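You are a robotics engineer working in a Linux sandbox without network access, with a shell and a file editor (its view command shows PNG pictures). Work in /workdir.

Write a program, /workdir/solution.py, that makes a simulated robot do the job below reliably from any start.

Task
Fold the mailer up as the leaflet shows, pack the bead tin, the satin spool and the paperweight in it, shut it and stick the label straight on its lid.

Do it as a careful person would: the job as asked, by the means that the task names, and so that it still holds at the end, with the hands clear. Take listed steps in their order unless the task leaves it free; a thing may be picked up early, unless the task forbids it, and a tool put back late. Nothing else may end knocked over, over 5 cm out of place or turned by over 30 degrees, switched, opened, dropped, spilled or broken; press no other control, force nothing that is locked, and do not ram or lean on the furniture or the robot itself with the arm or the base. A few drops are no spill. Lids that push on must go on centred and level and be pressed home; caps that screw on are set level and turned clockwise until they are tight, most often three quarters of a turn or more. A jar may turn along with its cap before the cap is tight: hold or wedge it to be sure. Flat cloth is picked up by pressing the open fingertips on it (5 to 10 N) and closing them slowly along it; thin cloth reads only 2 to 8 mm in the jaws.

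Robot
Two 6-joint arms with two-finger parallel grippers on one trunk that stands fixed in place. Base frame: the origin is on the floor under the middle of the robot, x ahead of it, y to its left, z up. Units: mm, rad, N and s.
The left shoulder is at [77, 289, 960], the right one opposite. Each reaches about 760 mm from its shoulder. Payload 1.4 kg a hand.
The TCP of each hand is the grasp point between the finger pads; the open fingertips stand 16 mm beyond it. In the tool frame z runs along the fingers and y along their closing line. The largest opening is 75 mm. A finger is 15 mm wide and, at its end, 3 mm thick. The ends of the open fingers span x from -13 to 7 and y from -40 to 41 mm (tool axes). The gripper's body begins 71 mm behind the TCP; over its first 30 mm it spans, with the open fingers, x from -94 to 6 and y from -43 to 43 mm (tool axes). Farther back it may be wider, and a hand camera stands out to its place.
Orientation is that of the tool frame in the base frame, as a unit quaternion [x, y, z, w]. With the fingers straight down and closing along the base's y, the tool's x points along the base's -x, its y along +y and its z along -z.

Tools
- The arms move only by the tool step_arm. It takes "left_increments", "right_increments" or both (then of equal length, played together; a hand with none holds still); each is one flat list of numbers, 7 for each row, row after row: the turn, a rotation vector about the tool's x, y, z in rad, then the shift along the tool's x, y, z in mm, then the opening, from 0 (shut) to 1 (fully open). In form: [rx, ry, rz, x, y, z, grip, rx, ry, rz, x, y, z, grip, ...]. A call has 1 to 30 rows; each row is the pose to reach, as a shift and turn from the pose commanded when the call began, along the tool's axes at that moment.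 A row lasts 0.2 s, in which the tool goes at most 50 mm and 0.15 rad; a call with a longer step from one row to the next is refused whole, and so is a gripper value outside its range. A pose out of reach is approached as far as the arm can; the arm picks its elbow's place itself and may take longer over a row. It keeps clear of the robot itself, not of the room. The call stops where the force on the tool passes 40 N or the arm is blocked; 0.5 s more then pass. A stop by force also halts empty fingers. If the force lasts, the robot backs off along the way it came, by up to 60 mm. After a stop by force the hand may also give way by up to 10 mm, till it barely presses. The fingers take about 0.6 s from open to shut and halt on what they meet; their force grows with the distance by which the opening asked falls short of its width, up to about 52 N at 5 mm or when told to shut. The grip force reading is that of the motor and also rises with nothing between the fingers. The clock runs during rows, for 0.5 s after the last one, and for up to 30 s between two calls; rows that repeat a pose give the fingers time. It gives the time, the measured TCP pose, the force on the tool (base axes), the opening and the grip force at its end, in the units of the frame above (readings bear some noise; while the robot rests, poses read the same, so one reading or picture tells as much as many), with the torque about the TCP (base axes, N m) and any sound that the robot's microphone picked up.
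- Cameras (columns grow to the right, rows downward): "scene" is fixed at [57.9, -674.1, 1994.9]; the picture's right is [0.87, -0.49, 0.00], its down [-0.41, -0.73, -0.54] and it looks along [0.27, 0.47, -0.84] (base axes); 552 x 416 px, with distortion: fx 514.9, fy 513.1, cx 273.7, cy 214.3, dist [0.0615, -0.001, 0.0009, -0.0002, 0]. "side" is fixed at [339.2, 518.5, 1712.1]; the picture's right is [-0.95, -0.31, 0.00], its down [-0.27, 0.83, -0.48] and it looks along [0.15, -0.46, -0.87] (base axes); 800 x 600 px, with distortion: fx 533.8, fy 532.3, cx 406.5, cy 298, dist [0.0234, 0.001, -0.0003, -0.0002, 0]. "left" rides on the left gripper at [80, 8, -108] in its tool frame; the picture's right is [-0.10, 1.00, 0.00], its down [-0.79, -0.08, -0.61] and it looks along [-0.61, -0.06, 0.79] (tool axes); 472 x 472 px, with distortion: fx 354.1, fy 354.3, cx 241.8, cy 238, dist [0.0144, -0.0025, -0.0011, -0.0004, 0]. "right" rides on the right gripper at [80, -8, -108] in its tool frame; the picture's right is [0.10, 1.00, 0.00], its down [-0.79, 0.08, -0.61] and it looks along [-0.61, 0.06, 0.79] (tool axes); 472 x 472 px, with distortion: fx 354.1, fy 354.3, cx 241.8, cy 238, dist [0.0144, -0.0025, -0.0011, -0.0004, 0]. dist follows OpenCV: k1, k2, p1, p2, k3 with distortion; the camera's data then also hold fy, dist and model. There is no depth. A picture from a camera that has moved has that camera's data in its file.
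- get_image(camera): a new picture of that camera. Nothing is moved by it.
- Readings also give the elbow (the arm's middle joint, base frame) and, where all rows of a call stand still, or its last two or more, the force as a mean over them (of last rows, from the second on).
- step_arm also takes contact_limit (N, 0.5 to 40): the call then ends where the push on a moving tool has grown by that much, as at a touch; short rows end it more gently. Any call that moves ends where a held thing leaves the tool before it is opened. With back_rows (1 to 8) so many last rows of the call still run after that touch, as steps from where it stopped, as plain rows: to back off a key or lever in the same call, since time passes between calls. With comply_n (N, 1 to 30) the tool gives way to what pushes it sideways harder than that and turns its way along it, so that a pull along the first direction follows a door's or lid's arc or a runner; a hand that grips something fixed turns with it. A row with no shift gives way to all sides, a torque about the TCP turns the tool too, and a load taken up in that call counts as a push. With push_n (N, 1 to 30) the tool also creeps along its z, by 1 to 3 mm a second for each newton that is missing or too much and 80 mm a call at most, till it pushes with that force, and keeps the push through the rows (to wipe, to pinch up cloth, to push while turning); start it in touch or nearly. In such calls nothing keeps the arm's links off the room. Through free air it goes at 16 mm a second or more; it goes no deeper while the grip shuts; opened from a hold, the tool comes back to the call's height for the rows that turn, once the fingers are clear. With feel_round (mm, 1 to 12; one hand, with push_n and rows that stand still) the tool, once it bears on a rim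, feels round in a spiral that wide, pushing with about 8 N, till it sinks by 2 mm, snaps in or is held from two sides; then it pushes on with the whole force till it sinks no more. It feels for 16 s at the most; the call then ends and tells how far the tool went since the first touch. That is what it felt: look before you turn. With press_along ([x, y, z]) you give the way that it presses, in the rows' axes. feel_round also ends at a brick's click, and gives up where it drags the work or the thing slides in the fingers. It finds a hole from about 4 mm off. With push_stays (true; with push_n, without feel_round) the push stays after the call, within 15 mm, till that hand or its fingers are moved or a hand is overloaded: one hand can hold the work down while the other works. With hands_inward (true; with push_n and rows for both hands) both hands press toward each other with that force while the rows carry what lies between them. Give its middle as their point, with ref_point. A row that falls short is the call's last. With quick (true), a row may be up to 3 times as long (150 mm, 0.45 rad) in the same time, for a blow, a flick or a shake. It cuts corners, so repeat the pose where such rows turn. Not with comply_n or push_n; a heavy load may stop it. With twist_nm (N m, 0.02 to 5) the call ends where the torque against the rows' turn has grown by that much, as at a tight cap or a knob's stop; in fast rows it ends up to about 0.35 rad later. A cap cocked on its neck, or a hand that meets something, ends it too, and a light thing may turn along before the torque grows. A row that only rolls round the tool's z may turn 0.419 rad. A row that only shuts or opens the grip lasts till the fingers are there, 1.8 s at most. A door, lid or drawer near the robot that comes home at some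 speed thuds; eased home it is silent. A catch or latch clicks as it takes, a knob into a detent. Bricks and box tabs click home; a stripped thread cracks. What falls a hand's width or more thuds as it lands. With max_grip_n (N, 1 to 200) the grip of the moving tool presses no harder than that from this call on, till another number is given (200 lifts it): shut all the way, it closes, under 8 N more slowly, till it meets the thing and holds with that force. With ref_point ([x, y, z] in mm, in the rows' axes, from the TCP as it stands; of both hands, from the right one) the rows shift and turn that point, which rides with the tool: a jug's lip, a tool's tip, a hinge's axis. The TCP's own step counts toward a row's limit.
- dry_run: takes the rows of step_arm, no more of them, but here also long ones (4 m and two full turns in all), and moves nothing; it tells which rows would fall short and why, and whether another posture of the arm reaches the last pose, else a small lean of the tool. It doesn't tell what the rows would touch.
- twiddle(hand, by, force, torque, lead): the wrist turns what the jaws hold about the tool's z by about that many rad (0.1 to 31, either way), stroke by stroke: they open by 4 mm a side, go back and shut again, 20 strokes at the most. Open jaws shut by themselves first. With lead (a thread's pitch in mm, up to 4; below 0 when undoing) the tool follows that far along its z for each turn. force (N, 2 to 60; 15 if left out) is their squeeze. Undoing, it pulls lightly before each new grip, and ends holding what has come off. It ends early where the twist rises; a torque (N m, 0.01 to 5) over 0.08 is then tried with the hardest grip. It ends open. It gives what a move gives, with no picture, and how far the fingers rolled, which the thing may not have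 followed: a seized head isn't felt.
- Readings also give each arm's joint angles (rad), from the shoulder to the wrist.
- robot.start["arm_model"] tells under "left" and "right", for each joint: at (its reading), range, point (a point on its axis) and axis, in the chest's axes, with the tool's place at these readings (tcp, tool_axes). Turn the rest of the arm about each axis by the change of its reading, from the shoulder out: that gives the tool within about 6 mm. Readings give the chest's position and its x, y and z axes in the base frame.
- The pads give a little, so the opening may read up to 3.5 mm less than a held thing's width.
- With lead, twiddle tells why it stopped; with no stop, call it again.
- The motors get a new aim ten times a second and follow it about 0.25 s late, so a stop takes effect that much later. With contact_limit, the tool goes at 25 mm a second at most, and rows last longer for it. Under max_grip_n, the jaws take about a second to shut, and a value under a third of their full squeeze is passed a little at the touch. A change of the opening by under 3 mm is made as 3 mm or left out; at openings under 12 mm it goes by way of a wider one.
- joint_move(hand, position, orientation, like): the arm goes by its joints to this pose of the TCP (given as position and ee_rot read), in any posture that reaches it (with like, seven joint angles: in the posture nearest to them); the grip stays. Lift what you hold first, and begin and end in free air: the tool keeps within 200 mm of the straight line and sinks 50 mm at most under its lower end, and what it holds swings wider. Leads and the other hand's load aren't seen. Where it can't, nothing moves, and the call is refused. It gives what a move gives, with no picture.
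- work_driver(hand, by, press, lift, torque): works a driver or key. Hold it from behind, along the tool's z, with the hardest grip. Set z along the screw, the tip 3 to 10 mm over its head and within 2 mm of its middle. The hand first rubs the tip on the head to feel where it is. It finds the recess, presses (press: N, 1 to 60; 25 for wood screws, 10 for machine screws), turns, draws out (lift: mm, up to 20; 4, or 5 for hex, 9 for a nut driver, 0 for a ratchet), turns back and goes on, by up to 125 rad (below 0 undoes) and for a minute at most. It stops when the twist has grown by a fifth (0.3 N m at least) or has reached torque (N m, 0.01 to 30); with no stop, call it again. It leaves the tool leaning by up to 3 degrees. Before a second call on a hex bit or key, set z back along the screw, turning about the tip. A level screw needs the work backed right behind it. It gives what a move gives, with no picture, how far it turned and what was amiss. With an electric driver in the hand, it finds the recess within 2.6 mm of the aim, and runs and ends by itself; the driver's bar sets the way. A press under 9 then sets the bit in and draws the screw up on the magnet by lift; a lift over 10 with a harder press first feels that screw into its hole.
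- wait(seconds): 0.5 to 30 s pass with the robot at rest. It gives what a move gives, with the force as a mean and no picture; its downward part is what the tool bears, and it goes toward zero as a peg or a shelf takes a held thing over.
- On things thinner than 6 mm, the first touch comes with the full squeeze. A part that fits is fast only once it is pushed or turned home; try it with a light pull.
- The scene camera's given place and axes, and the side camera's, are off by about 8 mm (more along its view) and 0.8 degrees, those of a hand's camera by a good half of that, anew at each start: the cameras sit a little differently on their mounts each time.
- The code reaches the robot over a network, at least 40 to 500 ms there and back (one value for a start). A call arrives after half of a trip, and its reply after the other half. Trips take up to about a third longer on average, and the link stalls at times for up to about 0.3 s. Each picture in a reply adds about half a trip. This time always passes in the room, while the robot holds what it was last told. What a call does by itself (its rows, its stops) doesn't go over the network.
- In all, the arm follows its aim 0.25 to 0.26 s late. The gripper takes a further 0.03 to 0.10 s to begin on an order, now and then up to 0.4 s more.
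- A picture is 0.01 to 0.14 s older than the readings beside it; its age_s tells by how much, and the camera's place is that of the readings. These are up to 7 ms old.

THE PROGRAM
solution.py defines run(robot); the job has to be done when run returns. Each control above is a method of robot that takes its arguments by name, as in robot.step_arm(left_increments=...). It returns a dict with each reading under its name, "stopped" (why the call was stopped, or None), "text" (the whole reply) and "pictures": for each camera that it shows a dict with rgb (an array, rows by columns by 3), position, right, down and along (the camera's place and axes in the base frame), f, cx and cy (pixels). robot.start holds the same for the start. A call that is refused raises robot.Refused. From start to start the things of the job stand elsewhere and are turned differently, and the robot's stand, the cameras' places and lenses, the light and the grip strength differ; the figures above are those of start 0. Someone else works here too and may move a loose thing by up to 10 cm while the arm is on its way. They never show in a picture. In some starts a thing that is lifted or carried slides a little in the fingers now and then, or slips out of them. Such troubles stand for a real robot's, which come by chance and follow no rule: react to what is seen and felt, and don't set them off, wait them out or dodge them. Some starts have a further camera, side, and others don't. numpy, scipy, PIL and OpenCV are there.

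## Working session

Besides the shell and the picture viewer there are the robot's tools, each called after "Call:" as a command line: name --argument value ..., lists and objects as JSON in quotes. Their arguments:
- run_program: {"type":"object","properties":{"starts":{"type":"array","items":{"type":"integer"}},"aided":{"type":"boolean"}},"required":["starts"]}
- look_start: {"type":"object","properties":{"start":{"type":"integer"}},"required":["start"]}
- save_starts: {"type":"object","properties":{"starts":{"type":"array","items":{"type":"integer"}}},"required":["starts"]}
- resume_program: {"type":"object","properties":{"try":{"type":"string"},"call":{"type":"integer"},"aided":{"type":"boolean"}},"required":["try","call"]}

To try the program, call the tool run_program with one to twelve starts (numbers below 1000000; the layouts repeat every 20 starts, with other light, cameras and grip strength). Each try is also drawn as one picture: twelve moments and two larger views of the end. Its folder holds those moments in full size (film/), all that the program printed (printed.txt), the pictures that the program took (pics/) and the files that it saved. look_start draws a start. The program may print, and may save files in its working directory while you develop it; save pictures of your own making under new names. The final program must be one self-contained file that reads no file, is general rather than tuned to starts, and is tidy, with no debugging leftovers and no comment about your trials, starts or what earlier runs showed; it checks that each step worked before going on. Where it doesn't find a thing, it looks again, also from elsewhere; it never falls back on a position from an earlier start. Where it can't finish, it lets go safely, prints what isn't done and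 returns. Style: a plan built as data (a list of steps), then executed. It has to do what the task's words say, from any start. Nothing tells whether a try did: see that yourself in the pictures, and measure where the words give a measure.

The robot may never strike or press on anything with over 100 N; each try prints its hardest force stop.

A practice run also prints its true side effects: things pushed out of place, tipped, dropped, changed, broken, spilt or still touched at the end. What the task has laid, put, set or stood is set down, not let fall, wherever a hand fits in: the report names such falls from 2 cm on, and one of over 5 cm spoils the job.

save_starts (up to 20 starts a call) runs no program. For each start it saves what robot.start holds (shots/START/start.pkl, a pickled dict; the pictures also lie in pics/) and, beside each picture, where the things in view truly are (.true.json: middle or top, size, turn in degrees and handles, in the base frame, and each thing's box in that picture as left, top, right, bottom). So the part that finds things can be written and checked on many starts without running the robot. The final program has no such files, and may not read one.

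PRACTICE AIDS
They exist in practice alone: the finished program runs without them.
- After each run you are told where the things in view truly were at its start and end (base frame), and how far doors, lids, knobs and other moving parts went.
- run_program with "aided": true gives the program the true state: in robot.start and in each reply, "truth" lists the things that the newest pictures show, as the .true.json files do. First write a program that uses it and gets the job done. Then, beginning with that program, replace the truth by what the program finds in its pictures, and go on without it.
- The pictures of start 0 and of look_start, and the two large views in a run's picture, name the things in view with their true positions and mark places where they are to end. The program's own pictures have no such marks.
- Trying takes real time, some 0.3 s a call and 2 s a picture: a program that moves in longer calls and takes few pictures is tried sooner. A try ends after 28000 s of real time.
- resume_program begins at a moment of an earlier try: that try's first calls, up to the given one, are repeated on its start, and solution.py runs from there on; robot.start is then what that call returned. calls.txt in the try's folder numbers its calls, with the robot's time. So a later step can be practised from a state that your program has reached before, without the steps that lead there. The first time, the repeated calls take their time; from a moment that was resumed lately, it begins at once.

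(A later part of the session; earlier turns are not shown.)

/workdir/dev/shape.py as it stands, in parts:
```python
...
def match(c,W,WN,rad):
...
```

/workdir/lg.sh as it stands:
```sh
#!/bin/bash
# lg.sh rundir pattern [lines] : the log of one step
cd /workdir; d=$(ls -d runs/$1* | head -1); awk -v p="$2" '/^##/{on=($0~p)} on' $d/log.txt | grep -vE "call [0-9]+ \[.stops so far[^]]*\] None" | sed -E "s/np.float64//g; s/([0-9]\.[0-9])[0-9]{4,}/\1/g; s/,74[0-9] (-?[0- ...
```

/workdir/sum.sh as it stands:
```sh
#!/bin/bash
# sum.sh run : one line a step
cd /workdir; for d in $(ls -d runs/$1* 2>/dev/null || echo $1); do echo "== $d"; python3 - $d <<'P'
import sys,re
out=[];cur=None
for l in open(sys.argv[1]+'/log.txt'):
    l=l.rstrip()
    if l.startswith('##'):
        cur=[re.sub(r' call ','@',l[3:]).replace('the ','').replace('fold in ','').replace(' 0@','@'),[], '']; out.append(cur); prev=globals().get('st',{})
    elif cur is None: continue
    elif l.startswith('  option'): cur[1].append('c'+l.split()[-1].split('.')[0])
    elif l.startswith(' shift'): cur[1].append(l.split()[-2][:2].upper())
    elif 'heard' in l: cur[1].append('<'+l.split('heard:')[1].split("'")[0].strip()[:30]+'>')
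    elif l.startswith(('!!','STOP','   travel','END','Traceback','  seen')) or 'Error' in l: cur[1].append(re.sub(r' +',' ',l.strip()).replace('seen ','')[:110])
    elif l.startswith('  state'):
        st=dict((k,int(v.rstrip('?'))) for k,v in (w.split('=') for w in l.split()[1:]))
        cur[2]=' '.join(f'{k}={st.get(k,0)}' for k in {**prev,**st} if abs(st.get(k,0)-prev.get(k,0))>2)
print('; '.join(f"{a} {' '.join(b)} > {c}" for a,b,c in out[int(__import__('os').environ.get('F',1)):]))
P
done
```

```bash
cd /workdir && ./lg.sh 106_start109 'crease the left' 75; F=0 ./sum.sh 106_start109
```

```text
## crease the left side 0 call 528
 pin right [-56.2 -15.2 42.4] 22 [0. -1. -0.3] [0.1 0.3 -1. ] twist 0.0 (33, 'tuck')
 stroke ['left inner wall'] ((-9.1), 1) ((-9.1), 'feeder') [(-9, 'feeder', 1), (-9, 'feeder', 2), (-16, 'feeder', 0)]
 option [384.7 192.6] 6 52.7
 pin right [-56.2 -35. 42. ] 22 [-0. -1. -0.] [0.1 0. -1. ] twist 0.0 (39, 'right inner wall')
 stroke ['left inner wall'] ((13.5), 2) ((13.5), 'left lid wing') [(14, 'left lid wing', 2), (13, 'left lid wing', 0), (12, 'left lid wing', 1)]
 option [380. 80.] -20 2.4
 best_key 0.4 left [-56.2 32.2 42.4] [-0. -1. 0.3 -1. 0. -0.1 0.1 -0.3 -1. ]
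 shift [380. 80.] -20 drag 0
534 pinched l at[-55.8 31.6 42.3] err[-0.4 0.2 -0.3] felt[-0.3 0.8 1.9] op2.5 | M389,205 7 
535 dragged l at[-53.5 -57.9 42.2] err[-1.3 1.5 -0.4] felt[0.3 -0.2 0.1] op2.5 | M383,94 -19 
 state fw=87 bw=87 lid=7 Lfe=85 Lbe=85 Rfe=90 Rbe=90 Row=90 Rwt=90 Riw=90
 pin right [-55.9 -35. 42.1] 22 [-0. -1. -0.] [0. 0. -1.] twist 0.0 (39, 'right inner wall')
 stroke ['left inner wall'] ((13.5), 2) ((13.5), 'left lid wing') [(14, 'left lid wing', 2), (13, 'left lid wing', 0), (13, 'left lid wing', 1)]
548 pin r at[-57. -34. 42.9] err[-1.1 1. 0.8] felt[0. -0.2 -7.6] op2.5 | M383,94 -19 
550 tipped r at[-47.6 -34.2 62. ] err[-1.8 0.8 -0.8] felt[0.1 0.2 -0.3] op2.5 | M383,96,751 -19 t10 
551 beside l at[-12.2 217.4 10.1] err[-0.2 1.9 3.2] felt[0.1 -0.2 -1.1] op24.2 | M383,96,752 -19 t9 fw=89.0 Low=-0.9
552 under l at[-11.3 205. 6.6] err[0.5 1.6 3. ] felt[-0.1 -2.7 -1.5] op24.2 | M384,93,752 -18 t7 fw=91.1 Low=-2.1 Liw=1.7
553 caught l at[-8.5 203.9 5.9] err[3.3 0.4 2.3] felt[-0.6 -2.3 -0.4] op24.4 | M382,93,745 -20 t3 Low=0.3
554 [84] l at[-10.8 148.3 67.5] err[1.2 2.8 -1.8] felt[-0.2 -2.6 -0.7] op24.2 | M381,91 -20 fw=87.9 Low=30.9 Lwt=19.0 Liw=11.3
555 off | M381,91,742 -20 t1 Lwt=6.5 Liw=1.2
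 state fw=88 bw=88 lid=7 Lfe=85 Lbe=84 Low=11 Lwt=4 Liw=4 Rfe=90 Rbe=90 Row=90 Rwt=90 Riw=90
## crease the left side 1 call 564
 pin right [-55.5 -15.2 42.4] 22 [0. -1. -0.3] [0. 0.3 -1. ] twist 0.0 (49, 'front wall')
 stroke ['left inner wall'] ((10.7), 2) ((10.7), 'left lid wing') [(11, 'left lid wing', 2), (2, 'left lid wing', 1), (-4, 'left lid wing', 0)]
 option [374.3 79.6] -20 5.2
568 pin r at[-53.9 -13.3 44.8] err[1.5 1.9 2.4] felt[0. 0.1 -8.8] op2.5 | M381,92 -20 Low=11.0
570 tipped r at[-56.1 -15.1 48.2] err[-3.1 0.1 -0.2] felt[0.1 -0.1 0.4] op2.5 | M379,93,744 -20 t2 
571 beside l at[-12.6 211.9 32.5] err[-0.6 0.1 0.6] felt[0. 0.1 0.3] op23.7 | M379,92,744 -20 t2 
572 under l at[-12.7 200.9 27.4] err[-1.3 -1. -2. ] felt[-0.2 -2. 0.9] op23.9 | M379,91,744 -19 t2 fw=89.3
573 caught l at[-12.7 200.9 27.4] err[-1.3 -1. -2. ] felt[-0.2 -2. 0.9] op23.7 | M379,92,742 -20 t1 
574 [84] l at[-6.8 142. 76.2] err[5.2 11.1 -3.1] felt[-1.1 -2.9 -0.7] op23.2 | M379,89 -21 Low=37.4 Lwt=21.2 Liw=10.7 Llidwg=-1.4
575 [84] l at[-5.1 139.5 76.9] err[10.6 16.5 -4.6] felt[-2. -3.3 0.1] op23.2 | M379,88,742 -22 t1 Low=38.8 Lwt=20.2
576 [84] l at[-4.9 138.2 78.3] err[15.1 20.8 -4.4] felt[-2.7 -3.8 0.2] op23.0 | M379,87,743 -22 t2 Liw=9.7
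577 [84] l at[-4.1 137.6 77.5] err[16.9 22.2 -2.4] felt[-2.8 -4. -0.6] op23.0 | M379,86,743 -23 t2 
578 off | M378,88,744 -21 t2 fw=90.8 Lwt=8.2 Liw=1.2
 state fw=89 bw=88 lid=7 Lfe=85 Lbe=84 Low=17 Lwt=6 Liw=6 Rfe=90 Rbe=90 Row=90 Rwt=90 Riw=90
## crease the left side 2 call 587
 pin right [-54.4 -32.2 42.5] 22 [0. -1. -0.3] [0. 0.3 -1. ] twist 0.0 (35, 'right inner wall')
 stroke ['left inner wall'] ((6.7), 2) ((6.7), 'left lid wing') [(7, 'left lid wing', 2), (1, 'left lid wing', 1), (-3, 'left lid wing', 0)]
 option [380. 80.] -20 9.2
591 pin r at[-53.6 -29.2 44.3] err[0.8 2.9 1.9] felt[0. -0.2 -8.4] op2.5 | M378,88,742 -21 t1 Low=17.7
593 tipped r at[-53.7 -30.6 43.9] err[0.7 1.6 1.4] felt[0. -0.1 -0.3] op2.5 | M378,88,742 -21 t1 
594 beside l at[-11.1 205.5 48.5] err[0.9 -0.9 0.5] felt[-0.1 -0. -0.2] op23.9 | M378,88,742 -21 t1 
595 under l at[-13.5 198.8 43.9] err[-0.6 1. -0.7] felt[-0.1 -2.3 -0.5] op24.2 | M377,89 -21 fw=89.8
596 caught l at[-13.4 198.8 43.9] err[-0.5 1. -0.7] felt[-0.1 -2.3 -0.4] op24.2 | M377,89 -21 
597 [84] l at[-3.7 143.1 78.3] err[8.3 20.4 -5. ] felt[-1.7 -3.8 0.6] op23.5 | M379,81 -25 Low=42.6 Lwt=16.4 Liw=6.9 Llidwg=0.7
598 [84] l at[-8.2 136. 80.6] err[9.5 27.5 -6. ] felt[-2. -4.4 1.4] op23.2 | M380,77,743 -27 t2 Low=45.6 Llidwg=8.9
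599 [84] l at[-8.8 133. 78.6] err[8.4 28. -4.5] felt[-1.6 -4.6 1.5] op23.2 | M378,73,742 -27 t1 
600 [84] l at[-7.7 131.8 77.8] err[9.1 28.6 -3.6] felt[-1.7 -4.6 1. ] op23.2 | M378,73 -27 
601 off | M375,76 -24 Lwt=8.2 Liw=1.1 bw=89.3 Llidwg=1.5 lid=7.6
 state fw=89 bw=89 lid=7 Lfe=86 Lbe=84 Low=20 Lwt=7 Liw=7 Rfe=90 Rbe=90 Row=90 Rwt=90 Riw=90
## crease the left side 3 call 610
 pin right [-54.9 -32.2 42.5] 22 [0. -1. -0.3] [0. 0.3 -1. ] twist 0.0 (35, 'right inner wall')
 stroke ['left inner wall'] ((1.8), 2) ((1.8), 'lid') [(2, 'lid', 2), (-3, 'left lid wing', 0), (-3, 'left lid wing', 1)]
 option [380. 80.] -20 14.2
 pin right [-54.9 -32.2 42.5] 22 [0. -1. -0.3] [0. 0.3 -1. ] twist 0.0 (31, 'other arm')
 stroke ['left inner wall'] ((1.8), 2) ((1.8), 'lid') [(2, 'lid', 2), (-3, 'left lid wing', 0), (-3, 'left lid wing', 1)]
 option [385. 160.] -10 14.2
 pin right [-54.9 -32.2 42.5] 22 [0. -1. -0.3] [0. 0.3 -1. ] twist 0.0 (35, 'right inner wall')
 stroke ['left inner wall'] ((1.8), 2) ((1.8), 'lid') [(2, 'lid', 2), (-3, 'left lid wing', 0), (-3, 'left lid wing', 1)]
 option [395. 80.] -20 14.2
 pin right [-54.9 2.8 42.5] 22 [0. -1. -0.3] [0. 0.3 -1. ] twist 0.0 (3, 'tuck')
 stroke ['left inner wall'] ((1.8), 2) ((1.8), 'lid') [(2, 'lid', 2), (-3, 'left lid wing', 0), (-3, 'left lid wing', 1)]
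 option [400. 80.] 12 14.2
 pin right [-54.9 -12.5 43.6] 22 [-0. 0.9 0.5] [0. 0.5 -0.9] twist 0.0 (1, 'right wall top')
 stroke ['left inner wall'] ((-0.3), 2) ((1.8), 'lid') [(2, 'lid', 2), (-3, 'left lid wing', 0), (-3, 'left lid wing', 1)]
 option [405. 80.] 18 16.4
 best_key 3.9 left [-54.9 2.8 42.5] [-0. 1. 0.3 1. -0. 0. 0. 0.3 -1. ]
 shift [400. 80.] 12 drag 4
615 pinched l at[-55.4 4.2 41.5] err[-1.1 -0.4 0. ] felt[0.1 -0. 0.1] op2.5 | M372,80 -23 Low=21.7
616 dragged l at[-24.2 -3.9 41.4] err[-1.5 -0.6 -0. ] felt[0.2 -0.1 0.5] op2.5 | M404,92 12 
 state fw=89 bw=89 lid=8 Lfe=85 Lbe=84 Low=21 Lwt=6 Liw=5 Rfe=90 Rbe=90 Row=90 Rwt=90 Riw=90
 pin right [-54.9 5.5 43.6] 22 [0. -0.9 -0.5] [0. 0.5 -0.9] twist 0.0 (5, 'tuck')
 stroke ['left inner wall'] ((-1.4), 2) ((-1.4), 'lid') [(-1, 'lid', 2), (-3, 'left lid wing', 0), (-3, 'left lid wing', 1)]
== runs/106_start109
find things@0 c0 > ; start back wall@93 c11 SL > bw=34 Rbe=22; start front wall@143 c6 > fw=50; lift front wall@172 c6 !! lift the front wall the arm stopped short: out of reach > fw=73; lift back wall@198 c2 > bw=61 Rbe=15; raise back wall@217 c1 > fw=60 bw=89 Rbe=-10 lid=7 Lbe=-15; raise front wall@242 c5 > fw=86 Lfe=-4 Rfe=-9; start right back ear@264 c11 c4 DR > bw=86 Rbe=42; right back ear@297 c8 > bw=80 Rbe=86; start left back ear@317 c10 travel left 3 left lid wing 8 > bw=88 Lbe=43; left back ear@336 c10 > bw=81 Lbe=85; right front ear@356 c4 > fw=80 Rfe=84; left front ear@378 c2 > fw=77 Lfe=84; crease right side@402 c9 > Rwt=37 Riw=-5; square back wall@423 c0 > bw=90 Rwt=31 Riw=-10 Row=6; square front wall@440 c0 > fw=86; roll right side@459 c70 c70 c25 c55 c30 c30 c30 DR travel left 3 trunk 9 <click, click> > Rfe=90 Rbe=90 Row=90 Rwt=90 Riw=90; seat right tabs@514 c1 > ; crease left side@528 c52 c2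 DR > Low=11 Lwt=4 Liw=4; crease left side 1@564 c5 > Low=17; crease left side 2@587 c9 > Low=20; crease left side 3@610 c14 c14 c14 c14 c16 DR > ; crease left side 4@647 c12 DR > ; crease left side 5@685 c12 > ; crease left side 6@708 c13 c13 c15 c16 c13 c13 c13 DR > ; crease left side 7@745 c13 c13 c14 c16 c13 STOP could not crease the left side > 
```

```bash
cd /workdir && python3 - <<'E'
import glob,re
for f in sorted(glob.glob('runs/106_start*/log.txt')):
    s=f.split('start')[1].split('/')[0]; on=False
    for l in open(f):
        if l.startswith('##'):
            on='crease' in l and not (s=='109' and 'left side 0' not in l and 'right' not in l)
            if on: print('\n'+s,l.split()[3][0],l.split()[5],end=': ')
        elif on and re.match(r'\d+ (beside|under|caught|\[84\]|off)',l):
            w=l.split()[1]; 
            at=re.search(r'at\[([^\]]*)\]',l); fe=re.search(r'felt\[([^\]]*)\]',l); er=re.search(r'err\[([^\]]*)\]',l)
            st=' '.join(x for x in l.split('|')[1].split() if re.match(r't\d|[LR](ow|wt|iw)',x))
            if w in('beside','under'): print(w[0],st,end=' | ')
            elif w=='off': print('OFF',st,end='')
            else: print(w[0],[round(float(v)) for v in at.group(1).split()],'e',[round(float(v)) for v in er.group(1).split()][1:],'f',[float(v) for v in fe.group(1).split()][1:],st,end=' | ')
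E
echo; grep -n "def strength" -A12 src/*.py | head -30; grep -n "def peak_for" -B8 -A6 src/*.py | cut -c1-200
```

```text
100 r 0: b t5 Row=-5.2 | u t3 | c [-11, -204, 7] e [-2, 2] f [3.6, -2.4] t0 Row=1.4 | [ [-12, -150, 67] e [-4, -2] f [2.9, -0.8] t0 Row=9.5 Riw=13.8 Rwt=55.0 | OFF t0 Row=0.6 Riw=3.3 Rwt=24.9
100 l 0: b t10 Low=-4.8 Lwt=1.3 Liw=2.3 | u t8 Low=-6.6 Lwt=2.3 Liw=4.1 | c [4, 204, 6] e [1, 3] f [-3.9, -3.4] t5 Low=0.3 Lwt=-0.2 Liw=0.0 | [ [0, 148, 67] e [2, -2] f [-2.2, 0.0] t2 Low=10.2 Lwt=58.0 Liw=12.2 | OFF t2 Lwt=26.6 Liw=1.3
102 r 0: b t11 Row=-2.2 | u t10 Riw=1.6 Row=-4.0 Rwt=1.0 | c [2, -203, 6] e [0, 3] f [2.7, -1.7] t0 Riw=0.4 Row=2.1 | [ [-1, -149, 65] e [-4, -4] f [2.4, -0.1] t0 Riw=11.7 Row=13.9 Rwt=49.1 | OFF t0 Riw=1.1 Row=0.2 Rwt=21.4
102 r 1: b t0 | u t0 Riw=2.5 Rwt=25.4 | c [13, -198, 23] e [4, 0] f [1.3, -0.3] t0 | [ [9, -147, 66] e [-1, -3] f [2.3, -0.8] t0 Riw=11.1 Row=13.4 Rwt=58.2 | OFF t0 Riw=1.2 Row=0.5 Rwt=26.7
102 l 0: b t10 Low=-1.1 | u t7 Low=-3.5 Liw=2.6 | c [-10, 203, 7] e [0, 4] f [-2.4, -1.5] t3 Low=0.3 Liw=1.0 | [ [-12, 148, 68] e [3, -2] f [-2.5, -0.2] t0 Low=28.3 Lwt=22.0 Liw=11.6 | OFF t1 Low=10.3 Lwt=7.8 Liw=1.2
102 l 1: b t8 Low=7.9 | u t7 Low=7.0 | c [-13, 201, 29] e [0, -1] f [-2.2, -0.8] t1 Low=9.3 | [ [-10, 141, 76] e [11, -4] f [-2.7, -0.3] t1 Low=27.4 Lwt=38.2 Liw=9.5 | [ [-9, 138, 76] e [15, -6] f [-2.9, 0.6] t1 Low=28.9 | [ [-10, 135, 78] e [18, -8] f [-3.2, 0.8] t2 Low=30.3 Lwt=37.1 | OFF t2 Lwt=18.0 Liw=1.1
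102 l 2: b t1 | u t1 Lwt=22.1 Liw=2.5 | c [-13, 191, 40] e [-6, -2] f [-0.9, -0.1] t1 | [ [-9, 144, 74] e [13, -6] f [-2.7, 0.9] t1 Low=29.2 Lwt=36.1 Liw=8.2 | [ [-7, 140, 76] e [18, -8] f [-3.1, 1.7] t2 Low=30.1 | [ [-8, 138, 76] e [21, -8] f [-3.5, 2.0] t3 | [ [-8, 137, 76] e [22, -6] f [-3.7, 1.1] t3 Low=31.5 | OFF t2 Lwt=18.1 Liw=1.2
102 l 3: b t1 | u t0 Lwt=21.4 Liw=2.1 | c [-12, 193, 46] e [-3, -3] f [-1.5, -0.1] t0 | [ [-3, 145, 74] e [18, -7] f [-3.3, 1.2] t1 Low=30.3 Lwt=34.5 Liw=7.7 | [ [-9, 138, 77] e [24, -9] f [-3.6, 2.2] t2 Low=34.1 | [ [-10, 137, 76] e [26, -8] f [-4.2, 2.3] t1 | [ [-10, 136, 76] e [27, -6] f [-4.3, 1.6] t1 | OFF t1 Lwt=18.1 Liw=1.2
102 l 4: b t1 | u t1 Low=13.9 Lwt=24.4 Liw=3.5 | c [-13, 190, 49] e [-4, -2] f [-1.3, 0.8] t1 | [ [-7, 144, 79] e [20, -3] f [-3.7, -0.2] t1 Low=20.2 Lwt=46.5 Liw=11.6 | [ [-3, 137, 80] e [26, -4] f [-4.3, 1.1] t2 Lwt=49.6 | [ [-5, 132, 79] e [25, -3] f [-4.3, 0.2] t2 Low=27.4 Lwt=42.2 Liw=7.8 | OFF t1 Lwt=24.4 Liw=1.2
103 r 0: b t11 Row=-2.7 | u t8 Row=-5.7 Rwt=0.9 Riw=1.7 | c [5, -203, 7] e [0, 4] f [3.0, -2.4] t0 Row=2.0 Riw=0.6 | [ [-1, -150, 67] e [-4, -2] f [3.1, -1.1] t0 Row=13.6 Rwt=49.8 Riw=12.2 | [ [-1, -146, 68] e [-4, -3] f [2.9, -0.9] t0 Rwt=53.9 | OFF t0 Rwt=24.5 Riw=1.1
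103 l 0: b t10 Low=-1.6 Lwt=0.2 | u t8 Low=-3.3 Liw=2.1 | c [-8, 202, 7] e [-1, 5] f [-2.2, -1.4] t3 Low=0.6 Liw=0.8 | [ [-10, 147, 66] e [2, -4] f [-2.2, 0.0] t0 Low=14.9 Lwt=48.2 Liw=11.7 | OFF t0 Lwt=20.8 Liw=0.9
103 l 1: b t0 | u t0 Lwt=24.1 Liw=2.2 | c [-14, 196, 20] e [-6, -3] f [-1.0, 0.6] t0 Low=1.5 | [ [-13, 146, 66] e [1, -4] f [-1.9, -0.2] t1 Low=16.7 Lwt=53.4 Liw=10.8 | OFF t1 Low=3.5 Lwt=23.8 Liw=1.3
109 r 0: b t8 Row=-2.1 | u t5 Row=-5.3 Riw=0.9 | c [-11, -204, 7] e [0, 4] f [3.4, -2.6] t0 Row=2.2 | [ [-12, -153, 65] e [-7, -4] f [3.3, -1.2] t0 Row=17.6 Rwt=40.2 Riw=11.3 | [ [-12, -147, 68] e [-7, -4] f [3.4, -1.2] t0 Row=22.7 | OFF t0 Row=7.5 Rwt=18.8 Riw=1.3
109 l 0: b t9 Low=-0.9 | u t7 Low=-2.1 Liw=1.7 | c [-8, 204, 6] e [0, 2] f [-2.3, -0.4] t3 Low=0.3 | [ [-11, 148, 68] e [3, -2] f [-2.6, -0.7] t0 Low=30.9 Lwt=19.0 Liw=11.3 | OFF t1 Lwt=6.5 Liw=1.2
112 r 0: b t7 Row=-6.1 | u t7 Riw=1.5 Row=-7.1 | c [2, -204, 8] e [-2, 3] f [4.3, -3.8] t0 Riw=0.4 Row=2.2 | [ [-1, -151, 66] e [-5, -4] f [2.6, -0.3] t0 Riw=11.6 Rwt=47.7 Row=14.7 | [ [-1, -147, 67] e [-6, -5] f [2.6, -0.1] t0 Rwt=51.1 | OFF t0 Riw=1.2 Rwt=24.2
112 l 0: b t10 Low=-1.4 | u t7 Liw=2.3 Lwt=1.2 Low=-3.6 | c [-10, 203, 7] e [1, 5] f [-2.6, -2.1] t3 Liw=1.1 Low=1.1 | [ [-12, 144, 66] e [-2, -4] f [-1.4, -0.1] t0 Liw=10.7 Lwt=13.6 Low=35.0 | OFF t1 Liw=1.3 Lwt=3.3 Low=14.1
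112 l 1: b t10 Low=11.5 | u t10 Low=10.0 | c [-14, 200, 35] e [0, -1] f [-2.3, -0.5] t1 Low=14.3 | [ [-10, 133, 82] e [7, 0] f [-2.6, -3.0] t0 Liw=9.6 Lwt=38.2 Low=33.3 | [ [-9, 128, 83] e [8, 2] f [-2.8, -3.5] t0 Low=36.8 | [ [-10, 127, 83] e [8, 2] f [-2.8, -3.8] t0 Lwt=37.1 Low=38.1 | OFF t0 Liw=1.2 Lwt=17.6
112 l 2: b t0 | u t0 Liw=2.3 Lwt=21.1 Low=15.2 | c [-13, 190, 48] e [-3, -3] f [-1.4, 0.0] t0 | [ [-2, 144, 78] e [20, -5] f [-3.6, 0.1] t1 Liw=7.5 Lwt=32.7 Low=31.7 | [ [-11, 135, 81] e [25, -5] f [-3.9, 0.1] t2 Liw=6.6 Lwt=31.5 Low=36.6 | [ [-9, 134, 80] e [27, -3] f [-4.5, -0.2] t1 | [ [-7, 132, 79] e [28, -2] f [-4.5, -0.3] t1 | OFF t1 Liw=1.2 Lwt=17.6
112 l 3: b t0 | u t0 Lwt=20.2 Low=15.5 | c [-12, 190, 48] e [-3, -2] f [-1.3, -0.9] t0 | [ [-2, 144, 78] e [20, -5] f [-3.8, 0.0] t1 Liw=7.1 Lwt=31.5 Low=32.6 | [ [-11, 135, 79] e [25, -6] f [-4.2, 0.4] t2 Low=36.9 | [ [-9, 133, 79] e [26, -4] f [-4.2, 0.1] t2 | [ [-8, 132, 79] e [26, -3] f [-4.3, -0.6] t2 | OFF t1 Liw=1.2 Lwt=17.7
112 l 4: b t1 | u t1 Liw=2.2 Lwt=20.8 | c [-12, 189, 50] e [-4, 0] f [-1.2, -1.4] t1 | [ [-2, 144, 77] e [18, -5] f [-3.6, 0.2] t2 Liw=6.5 Lwt=31.0 Low=33.7 | [ [-8, 133, 78] e [21, -7] f [-3.9, 1.4] t3 Low=36.4 | [ [-9, 132, 78] e [22, -6] f [-3.8, 1.1] t3 | OFF t2 Liw=1.2 Lwt=17.6
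112 l 5: b t1 | u t0 Lwt=20.4 | c [-12, 191, 48] e [-3, -2] f [-1.4, -0.5] t0 | [ [-3, 142, 77] e [17, -5] f [-3.5, -0.1] t1 Liw=6.5 Lwt=30.9 Low=33.5 | [ [-10, 131, 78] e [18, -8] f [-3.5, 1.0] t2 Low=35.8 | OFF t1 Liw=1.1 Lwt=17.6
112 l 6: b t0 | u t0 Lwt=20.5 | c [-13, 189, 46] e [-3, -3] f [-1.3, -0.4] t0 | [ [-5, 146, 76] e [21, -6] f [-3.6, -0.2] t1 Liw=6.4 Lwt=30.7 Low=33.1 | [ [-8, 139, 77] e [27, -9] f [-4.0, 0.6] t1 Low=36.0 | [ [-9, 136, 77] e [28, -7] f [-4.1, -0.0] t1 | [ [-9, 135, 77] e [29, -5] f [-4.2, -0.5] t1 | OFF t0 Liw=1.2 Lwt=17.6
113 r 0: b t10 Row=-3.8 | u t9 Row=-5.0 Rwt=1.2 Riw=2.0 | c [2, -203, 8] e [0, 5] f [3.3, -2.4] t0 Row=2.0 Riw=0.6 | [ [-2, -151, 65] e [-5, -4] f [2.9, -0.4] t0 Row=13.9 Rwt=46.5 Riw=12.4 | [ [-2, -147, 68] e [-5, -4] f [2.6, -0.0] t0 Row=15.0 Rwt=50.0 | OFF t0 Rwt=22.7 Riw=1.7
113 l 0: b t10 Low=-1.2 Lwt=-0.3 | u t8 Low=-2.7 Lwt=0.8 Liw=1.5 | c [-11, 204, 8] e [-1, 4] f [-2.3, -2.1] t2 Low=1.6 | [ [-12, 144, 68] e [-1, -1] f [-1.5, -0.4] t0 Low=34.6 Lwt=17.4 Liw=9.4 | OFF t1 Lwt=6.7 Liw=1.3
113 l 1: b t4 | u t4 Low=11.9 | c [-12, 201, 34] e [1, 0] f [-2.2, -0.9] t1 Low=13.2 | [ [-6, 144, 78] e [17, -4] f [-3.3, -0.3] t2 Low=38.3 Lwt=18.6 Liw=10.6 | [ [-4, 140, 81] e [25, -3] f [-4.0, 0.3] t4 Low=40.1 | [ [-8, 135, 79] e [25, -2] f [-4.2, -0.4] t3 Low=42.8 Lwt=16.7 Liw=9.0 | [ [-8, 134, 78] e [27, -1] f [-4.5, -1.3] t2 | OFF t2 Lwt=6.6 Liw=1.1
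113 l 2: b t0 | u t1 | c [-12, 197, 43] e [0, -1] f [-2.1, -0.5] t0 | [ [-4, 144, 81] e [24, -3] f [-4.0, -0.5] t1 Low=41.8 Lwt=14.9 Liw=7.6 | [ [0, 137, 83] e [33, -2] f [-4.8, -0.0] t2 Low=42.8 | [ [-6, 132, 79] e [32, 0] f [-4.9, -1.2] t0 Low=45.9 | [ [-6, 132, 79] e [34, 2] f [-5.0, -2.0] t0 | OFF t0 Lwt=6.6 Liw=1.1
113 l 3: b t0 | u t0 | c [-14, 194, 47] e [-1, -2] f [-1.8, -0.3] t0 | [ [-8, 128, 90] e [9, 5] f [-2.5, -4.3] t0 Low=53.6 Lwt=14.4 Liw=7.1 | [ [-7, 122, 89] e [10, 8] f [-2.6, -5.7] t0 Low=56.5 | [ [-6, 121, 88] e [11, 10] f [-2.7, -5.4] t0 | [ [-6, 120, 87] e [12, 11] f [-2.8, -6.4] t0 Low=57.9 | OFF t0 Lwt=6.8 Liw=1.3
113 l 4: b t0 | u t0 Low=29.8 Lwt=8.0 | c [-14, 188, 64] e [2, 1] f [-2.1, -2.0] t0 | [ [-4, 122, 91] e [10, 4] f [-2.1, -3.2] t0 Low=60.0 Lwt=12.6 Liw=5.5 | [ [-6, 113, 92] e [8, 8] f [-2.1, -5.7] t0 Low=64.6 | [ [-6, 112, 91] e [8, 10] f [-2.0, -6.2] t0 | [ [-6, 112, 90] e [8, 12] f [-2.1, -6.9] t0 | OFF t0 Lwt=6.9 Liw=1.3
115 r 0: b t9 Rwt=-0.6 Row=-3.9 | u t7 Riw=1.8 Rwt=1.0 Row=-5.1 | c [0, -205, 7] e [-2, 3] f [3.4, -2.3] t0 Riw=0.5 Row=2.2 | [ [-2, -151, 67] e [-5, -2] f [3.1, -0.7] t0 Riw=14.0 Rwt=50.3 Row=13.0 | [ [-2, -146, 68] e [-5, -2] f [2.9, -0.5] t0 Rwt=55.4 | OFF t0 Riw=2.9 Rwt=26.0
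115 l 0: b t15 Liw=2.4 Lwt=1.0 Low=-4.9 | u t13 Liw=4.0 Low=-5.9 | c [14, 204, 6] e [1, 3] f [-3.3, -1.8] t2 Liw=0.1 Lwt=-0.1 Low=0.4 | [ [10, 151, 66] e [5, -3] f [-3.2, -1.1] t0 Liw=11.6 Lwt=42.9 Low=14.9 | [ [10, 148, 68] e [6, -4] f [-3.3, -1.2] t0 Lwt=45.6 | OFF t0 Liw=2.0 Lwt=21.4
116 r 0: b t8 Row=-3.0 | u t5 Row=-4.9 Riw=1.2 | c [-10, -204, 7] e [-2, 2] f [3.4, -2.7] t0 Row=2.0 | [ [-12, -151, 67] e [-5, -2] f [3.0, -0.3] t0 Row=11.0 Riw=13.4 Rwt=52.6 | [ [-12, -146, 68] e [-4, -3] f [2.8, -0.5] t0 Rwt=57.5 | OFF t0 Riw=2.5 Rwt=27.0
116 l 0: b t16 Low=-1.1 | u t15 Low=-2.1 | c [16, 205, 8] e [2, 7] f [-2.5, -0.7] t2 Low=0.8 | [ [16, 150, 74] e [4, 4] f [-3.1, -3.0] t0 Lwt=56.8 Liw=21.4 | [ [16, 143, 75] e [0, 9] f [-2.6, -3.6] t0 Lwt=62.9 | OFF t0 Lwt=29.5 Liw=7.6
117 r 0: b t6 Row=-4.5 | u t4 Row=-5.4 | c [-11, -205, 7] e [-3, 1] f [3.6, -2.1] t0 Row=2.0 | [ [-13, -152, 65] e [-6, -4] f [2.9, -0.3] t0 Riw=11.5 Rwt=44.6 Row=16.1 | [ [-13, -148, 67] e [-6, -5] f [2.9, -0.3] t0 Rwt=48.5 Row=17.2 | OFF t0 Riw=1.3 Rwt=22.3
117 l 0: b t9 | u t8 Low=-1.8 Liw=1.4 | c [-10, 204, 7] e [-1, 3] f [-2.3, -2.4] t3 Low=1.3 Lwt=0.8 | [ [-11, 147, 66] e [2, -4] f [-2.1, -0.1] t0 Low=27.1 Lwt=27.8 Liw=9.7 | OFF t1 Lwt=12.1 Liw=1.3
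118 r 0: b t10 Row=-3.6 | u t7 Riw=1.6 Rwt=1.1 Row=-5.9 | c [4, -202, 6] e [2, 3] f [2.3, -1.6] t0 Riw=0.5 Row=1.3 | [ [0, -148, 66] e [-2, -3] f [2.1, 0.0] t0 Riw=13.0 Rwt=54.3 Row=10.1 | OFF t0 Riw=2.1 Rwt=24.4 Row=0.3
118 l 0: b t17 | u t15 Low=-1.7 | c [18, 204, 9] e [2, 8] f [-2.9, -2.6] t2 Lwt=0.6 Low=0.4 | [ [17, 147, 75] e [2, 6] f [-2.8, -3.4] t0 Liw=22.1 Lwt=59.2 | [ [17, 144, 76] e [0, 10] f [-2.7, -4.4] t0 Lwt=61.9 | OFF t0 Liw=7.9 Lwt=29.2
119 r 0: b t10 Row=-4.0 | u t6 Row=-7.2 Riw=1.1 | c [0, -206, 8] e [-3, 6] f [4.1, -2.7] t0 Row=1.9 Riw=0.2 | [ [-2, -151, 66] e [-5, -4] f [2.8, -0.3] t0 Row=11.3 Rwt=53.4 Riw=13.6 | [ [-2, -147, 68] e [-5, -4] f [2.8, -0.3] t0 Row=12.7 Rwt=57.2 | OFF t0 Row=0.6 Rwt=26.5 Riw=2.5
119 l 0: b t10 Low=-2.1 | u t9 Liw=1.7 | c [-8, 205, 7] e [1, 4] f [-2.5, -1.7] t2 Low=1.2 | [ [-11, 147, 66] e [2, -3] f [-2.2, -0.5] t0 Low=10.2 Lwt=57.8 Liw=13.2 | OFF t1 Lwt=26.3 Liw=2.7
src/32_model.py:37:def strength(name):
src/32_model.py-38-    """The moment at which a crease yields, in N mm."""
src/32_model.py-39-    outline = CREASES[name].inv()(CORNERS[name])
src/32_model.py-40-    return 1.3 * np.ptp(outline[outline[:, 0] < 3, 1])
src/32_model.py-41-
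src/32_model.py-42-
src/32_model.py-43-def rest_after(peak):
src/32_model.py-44-    """Card springs back: where a crease rests after it has been folded this far."""
src/32_model.py-45-    return 0.575 * (peak - 10)
src/32_model.py-46-
src/32_model.py-47-
src/32_model.py-48-def peak_for(rest):
src/32_model.py-49-    return 10 + rest / 0.575
src/32_model.py-40-    return 1.3 * np.ptp(outline[outline[:, 0] < 3, 1])
src/32_model.py-41-
src/32_model.py-42-
src/32_model.py-43-def rest_after(peak):
src/32_model.py-44-    """Card springs back: where a crease rests after it has been folded this far."""
src/32_model.py-45-    return 0.575 * (peak - 10)
src/32_model.py-46-
src/32_model.py-47-
src/32_model.py:48:def peak_for(rest):
src/32_model.py-49-    return 10 + rest / 0.575
src/32_model.py-50-
src/32_model.py-51-
src/32_model.py-52-def panel_poses(box, angles):
src/32_model.py-53-    """For each panel, the pose that takes the flat blank's points to where that panel has them. The floor's own angle is
src/32_model.py-54-    that by which the lid's weight has tipped it."""
```

```bash
cd /workdir && cat src/55_shift.py; ./lg.sh 106_start101 'start the front wall [01]' 200 | grep -E "slide|shift|press|^[0-9]" | head; X='^ (lag)' W=260 ./lg.sh 106_start101 'start the front wall [01]' 200 | grep -E "^ (slide|shift|look)"
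```

```text
    def best_key(self, options, touching, other_rows=[]):
        """Of these (arm, key, cost), the one with most room at the key and on the way to it: (cost, arm, key)."""
        best = (np.inf,)
        for arm in self.arms:
            mine = [(key, cost) for a, key, cost in options if a is arm]
            if mine:
                rows, joints = self.key_rows(arm, [key.backed(up) for up in (0, 45) for key, _ in mine])
                room = np.min([100 * joints, *self.room(arm, rows, None, touching, other_rows).values()], axis=0).reshape(2, -1).min(axis=0)
                costs = 18 - np.minimum(room, 18) + [cost for _, cost in mine]
                best = min(best, (costs.min(), arm, mine[costs.argmin()][0]), key=lambda b: b[0])
        LOG('  best_key', round(best[0], 1), best[1].name, (self.box.inv() * best[2].pose).p, (self.box.inv() * best[2].pose).R.T.ravel())
        return best

    def reach(self, arm, key):
        """Bring the fingertips to a key along the fingers, having made up for what they miss by just before it."""
        self.make_way(arm)
        self.travel(arm, key.backed(45).pose, key.opening)
        self.move(arm, key.backed(10).pose, key.backed(10).pose, step=10)
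        key = key.aimed(key.backed(10).pose.p - arm.pose.p)
        self.move(arm, key.pose, key.pose, step=4)
        return key

    # ------------------------------------------------------------ shifting the mailer

    def free_place(self, x, y, yaw):
        """The pose nearest to this one to which the mailer can be slid with room round it, and stays on the table."""
        poses = panel_poses(Pose(), self.angles)
        points = np.vstack([poses[name](np.c_[rim + (np.roll(rim, 1, axis=0) - rim) * t, np.zeros(len(rim))])
                            for name in PANELS for rim in [np.array(PANELS[name][3])] for t in (0, 0.33, 0.67)])
        places = [flat(x + dx, v, yaw) for dx in range(-70, 51, 10) for v in range(-120, 261, 10)]
        moved = np.array([[self.box.towards(place, t)(points) for t in (0, 0.3, 0.6, 1)] for place in places])
        gaps = np.min([thing.distance(moved).min(axis=2) for thing in self.things.values()], axis=0)
        costs = [((place.p[0] - x) / 14) ** 2 + ((place.p[1] - y) / 50) ** 2 + max(0, 66 - self.edge.inv()(place.p)[0]) ** 2 / 10 for place in places]
        costs += np.maximum(0, 28 - gaps[:, 3]) ** 2 / 20 + np.maximum(0, np.minimum(gaps[:, 0], 8) - gaps.min(axis=1)) ** 2
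        return places[np.argmin(costs)]

    def shift(self, target):
        """Slide the mailer to a place, in the way that leaves more room, if there is one. A way that has failed counts as tighter."""
        flaps = max(abs(self.angles[side + " outer wall"]) + abs(self.rolled(side)) for side in SIDES)
        ways = [way for way, possible in ((self.slide, flaps < 20), (self.drag, self.angles["front wall"] > 60)) if possible]
        cost, action, way = min([(cost + 8 * self.tries[way.__name__], action, way) for way in ways for cost, action in [way(target)]],
                                key=lambda option: option[0], default=(np.inf, None, None))
        LOG(' shift', target.p[:2], round(target.yaw), way and way.__name__, round(min(cost, 999)))
        if cost > 40:
            return False
        self.stirred = {"floor"}
        self.tries[way.__name__] += 1
        action()
        self.box = target
        self.look()
        if self.near(target):
            self.tries[way.__name__] = 0
        return True

    def slide(self, target):
        """Slide the mailer over the table, with two fingertips on each of its side flaps."""
        def go():
            for arm, grip in keys.items():
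                self.pin(arm, Key(start * grip, PINS[1]), 6)
            count = 2 + int(max(np.linalg.norm((target * grip).p - (start * grip).p) for grip in keys.values()) / 4)
            ways = {arm: [start.towards(target, t) * grip for t in np.linspace(0, 1, count)] for arm, grip in keys.items()}
            self.play({arm: arm.line(Press(2.5 * unit(way[-1].p - way[0].p) - 6 * Z), *way, way[-1]) for arm, way in ways.items()})
            for _ in range(3):
                lags = {arm: ((target * grip).p - arm.pose.p) * vec(1, 1, 0) for arm, grip in keys.items()}
                if np.linalg.norm(list(lags.values()), axis=1).max() > 3:
                    self.play({arm: arm.line(*[arm.goal.shifted(lag)] * 2, step=4) for arm, lag in lags.items()})
            self.play({arm: arm.line(Press(-6 * Z), *[Pose((*arm.pose.p[:2], arm.goal.p[2]), arm.goal.R)] * 2, step=5) for arm in self.arms})
            self.box = target
            for arm in self.arms:
                self.unpin(arm, Key(arm.goal, PINS[1]))
                self.leave(arm)

        start, keys, cost = self.box, {}, 0
        for arm in self.arms:
            grips = [Pose((0, arm.side * y, CARD + 6 * abs(R[2, 0])), R) for y in (115, 135, 180, 200) for yaw in range(-120, 121, 15)
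                     for R in (hand(yaw) @ turn(Y, lean) for lean in (0, 15, -15, 30))]
            rooms = []
            for self.box in (target, start):
                rows, joints = self.key_rows(arm, [Key(self.box * grip, PINS[1]).backed(up) for up in (0, 45) for grip in grips])
                rooms += [joints * 100, *self.room(arm, rows, touching=[n for n in PANELS if "wall" in n and arm.name in n], other_rows=[]).values()]
                centres, radii = arm_balls(arm, rows)
                rooms.append((arm.side * self.box.inv()(centres)[..., 1] - radii)[:, :-8].min(axis=1) - 10)
            room = np.minimum(np.reshape(rooms, (-1, len(grips))).min(axis=0), 20)
            best = np.argmax(room - [10 * grip.R[2, 2] + 0.02 * abs(grip.p[1]) for grip in grips])
            keys[arm], cost = grips[best], max(cost, 18 - room[best])
        return cost, go

    def drag(self, target):
        """Slide the mailer by its front wall or, once it is shut, with two fingertips on its lid."""
        def go():
            at = self.reach(arm, key).pose
            end = target * start.inv() * at
            self.move(arm, Press(-5 * Z) if shut else 0.0, *[at] * 5); show(self, 'pinched', arm)
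            self.move(arm, end, end, end, step=6, swing=2); show(self, 'dragged', arm)
            self.box = target
            end = Pose((*arm.pose.p[:2], end.p[2]), end.R)
            self.move(arm, Press(), key.opening, *[end] * 3, end.shifted(-45 * end.R[:, 2]), step=10)
            self.leave(arm)

        start, shut, options = self.box, self.angles["lid"] > 75, []
        touching = ["lid" if shut else "front wall"]
        for arm in self.arms:
            on_lid = [Key(start * Pose((0, 0, WALL + 6 * abs(R[2, 0])), R), PINS[0]) for yaw in range(-90, 91, 30) for R in (hand(yaw), hand(yaw) @ turn(Y, -15))]
            keys, self.box = on_lid if shut else [key for key, _ in self.pinches(arm, "front wall")], target
            rows, joints = self.key_rows(arm, [Key(target * start.inv() * key.pose, key.opening) for key in keys])
            later, self.box = np.min([100 * joints, *self.room(arm, rows, None, touching, []).values()], axis=0), start
            options += [(arm, key, 10 * (1 + key.pose.R[2, 2]) + 2 * max(0, 10 - room)) for key, room in zip(keys, later)]
        cost, arm, key = self.best_key(options, touching)
        return cost, go
 shift [300. 120.] 25 slide 0
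 shift [300. 120.] 25 slide 8
 shift [330. 130.] 25 slide 16
 shift [330. 130.] 25 slide 24
 shift [330. 130.] 25 slide 32
 shift [300. 120.] 25 slide 0
 look 4 call 151 box [361.5 142.9] -13 cpu 34 04:45
 shift [300. 120.] 25 slide 8
 look 5 call 174 box [361.3 141.8] -12 cpu 38 05:25
 shift [330. 130.] 25 slide 16
 look 6 call 194 box [365.6 142.7] -11 cpu 53 06:51
 shift [330. 130.] 25 slide 24
 look 7 call 213 box [371.4 143.4] -9 cpu 56 07:31
 shift [330. 130.] 25 slide 32
 look 8 call 232 box [373.5 143.3] -9 cpu 60 08:17
 look 9 call 238 box [373.3 143.2] -9 cpu 66 08:41
```

```bash
cd /workdir && ls runs/106_start101/ runs/106_start101/pics | head -70 | tr '\n' ' '; grep -n "feeder\|survey" runs/106_start101/log.txt | head -5 | cut -c1-200; for s in 102 112 113 117 100 103 115 116 118 119; do F=1 ./sum.sh 106_start$s | tail -n 1 | sed 's/; /\n/g' | grep -E "!!|travel|[a-z] [1-9]@|roll|lock" | cut -c1-170 | sed "s/^/$s /"; done
```

```text
runs/106_start101/: calls.txt ck_1.pkl ck_10.pkl ck_11.pkl ck_12.pkl ck_13.pkl ck_2.pkl ck_3.pkl ck_4.pkl ck_5.pkl ck_6.pkl ck_7.pkl ck_8.pkl ck_9.pkl film film.png log.txt look_01.pkl look_02.pkl look_03.pkl look_04.pkl look_05.pkl look_06.pkl look_07.pkl look_08.pkl look_09.pkl look_10.pkl look_11.pkl look_12.pkl look_13.pkl pics printed.txt solution.py  runs/106_start101/pics: 000_left.json 000_left.png 000_right.json 000_right.png 000_scene.json 000_scene.png 000_side.json 000_side.png 002_scene.json 002_scene.png 003_side.json 003_side.png 008_left.json 008_left.png 013_left.json 013_left.png 018_left.json 018_left.png 022_left.json 022_left.png 027_left.json 027_left.png 031_left.json 031_left.png 035_left.json 035_left.png 039_left.json 039_left.png 043_left.json 043_left.png 048_left.json 048_left.png 054_right.json 054_right.png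 13:  feeder 0.31 [324.  422.  777.5]
16: survey edge [180. 102. 740.] 0 foot [656. 142. 740.] 8 board [ 372. -166.  740.] -168
38:  stroke ['left front ear', 'right front ear', 'front wall'] (-inf,) () [(-41, 'feeder', 4), (-41, 'feeder', 12), (-41, 'feeder', 20), (-41, 'feeder', 28), (-45, 'feeder', 2), (-45, 'feeder', 10)]
40:  stroke ['left front ear', 'right front ear', 'front wall'] (-inf,) () [(-22, 'feeder', 20), (-22, 'feeder', 4), (-24, 'feeder', 28), (-27, 'feeder', 12), (-33, 'feeder', 2), (-33, 'feeder', 18)]
56:  stroke ['left front ear', 'right front ear', 'front wall'] (-inf,) () [(-40, 'feeder', 4), (-40, 'feeder', 12), (-40, 'feeder', 20), (-40, 'feeder', 28), (-44, 'feeder', 2), (-44, 'feeder', 10)]
102 start back wall@84 c130 c14 c10 SL travel left 3 trunk 17 > bw=32 Lbe=18
102 left back ear@415 c4 travel left 3 feeder 10 > bw=81 Lbe=86
102 crease right side 1@505 c0 > Rwt=15 Riw=15
102 roll right side@576 c6 <click, click> > Rfe=90 Rbe=90 Rwt=90 Riw=90 Row=90
102 crease left side 1@660 c4 > Lwt=29 Liw=-10
102 crease left side 2@682 c3 > Low=14 Lwt=10 Liw=9
102 crease left side 3@705 c5 > 
102 crease left side 4@728 c5 DR > Lwt=14 Liw=13
102 roll left side@765 c1 DR <click, click> > Lbe=90 Low=90 Lwt=90 Liw=90
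102 pack third thing on top@901 c8 travel right 3 right lid wing 58 > 
112 roll right side@492 c17 c20 c15 c9 DR <click, click> > bw=88 Rbe=90 Rwt=90 Riw=90 Row=90
112 crease left side 1@594 c6 > Lwt=30 Liw=-11
112 crease left side 2@617 c7 > Lwt=35 Liw=-16
112 crease left side 3@640 c5 > Lwt=39 Liw=-19
112 crease left side 4@663 c6 DR > 
112 crease left side 5@700 c6 > 
112 crease left side 6@721 c6 DR > 
112 roll left side@757 c1 DR <click, click> > Lfe=90 Lbe=90 Low=90 Lwt=90 Liw=90
112 pack first thing@824 c12 DR travel right 3 right lid wing 36 > 
113 roll right side@491 c15 c7 DR <click, click> > bw=89 Rfe=90 Rbe=90 Rwt=90 Riw=90 Row=90
113 crease left side 1@593 c4 > Low=19 Lwt=5 Liw=4
113 crease left side 2@617 c7 > 
113 crease left side 3@641 c8 > Low=24 Lwt=9 Liw=9
113 crease left side 4@664 c15 c15 c15 c15 c15 c15 c15 Lroll!7+1 > Lwt=17 Liw=16
113 roll left side@687 c0 <click, click> > Lfe=90 Lbe=90 Low=90 Lwt=90 Liw=90
113 pack first thing@735 c17 travel right 3 right lid wing 65 > 
117 start front wall 1@179 c40 c61 cinf c17 > Rfe=0 fw=51
117 right front ear@420 c4 travel left 3 left lid wing 13 travel left 3 left lid wing 8 > fw=82 Rfe=89
117 left front ear@443 c4 travel left 4 trunk 70 > fw=87 Lfe=4
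117 left front ear 1@467 c4 > fw=80 Lfe=88
117 roll right side@543 c12 c12 c9 DR <click, click> > Rbe=90 Rwt=90 Riw=90 Row=90
117 roll left side@642 c12 c155 c1 DR <click, click> > Lbe=90 Lwt=90 Liw=90 Low=90
100 raise back wall@221 c1 travel right 4 paperweight 66 > fw=68 bw=92 Rbe=-25 Lbe=-26
100 roll right side@473 c14 c13 c12 c13 c9 DR <click, click> > bw=88 Rfe=90 Rbe=90 Rwt=90 Riw=90 Row=90
100 roll left side@556 cinf cinf c14 c1 DR <click, click> > Lfe=90 Lbe=90 Lwt=90 Liw=90 Low=90
103 roll right side@456 c11 c12 c14 c13 c27 c16 c6 DR <click, click> > Rbe=90 Rwt=90 Riw=90 Row=90
103 crease left side 1@554 c0 > Lwt=39
103 roll left side@576 c10 cinf c1 DR <click, click> > Lbe=90 Lwt=90 Liw=90 Low=90
103 pack third thing on top@711 c8 travel right 3 right lid wing 58 > 
115 start left back ear@287 c50 c6 SL travel left 3 left lid wing 22 > bw=92 Lbe=44 Lfe=-3
115 right front ear 1@393 c3 > fw=81 Rfe=85
115 roll right side@529 c13 c44 c12 c9 DR <click, click> > bw=88 Rfe=90 Rbe=90 Rwt=90 Riw=90 Row=90
115 roll left side@615 cinf cinf cinf c14 c6 DR <click, click> > Lfe=90 Lbe=90 Lwt=90 Liw=90 Low=90
115 pack first thing@684 c8 DR travel right 3 lid 65 > 
116 roll right side@530 c13 c34 c0 DR <click, click> > bw=88 Rbe=90 Rwt=90 Riw=90 Row=90
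116 roll left side@634 c13 c152 c3 DR <click, click> > Lbe=90 Lwt=90 Liw=90 Low=90
118 left front ear@379 c5 travel left 3 left front ear 39 > Lfe=87
118 roll right side@468 c13 c14 c18 c18 c45 <click, click> > bw=87 lid=0 Rbe=90 Rwt=90 Riw=90 Row=90
118 roll left side@554 cinf cinf c13 c1 DR <click, click> > Lfe=90 Lbe=90 Lwt=90 Liw=90 Low=90
119 left front ear@390 c3 travel left 3 feeder 58 > Lfe=85
119 roll right side@484 c22 c14 c31 c72 c32 DR <click, click> > Rfe=90 Rbe=90 Rwt=90 Riw=90 Row=90
119 roll left side@589 c1 <click, click> > Lfe=90 Lbe=90 Lwt=90 Liw=90 Low=90
119 pack second thing beside it@679 c10 travel right 3 right lid wing 13 > 
```

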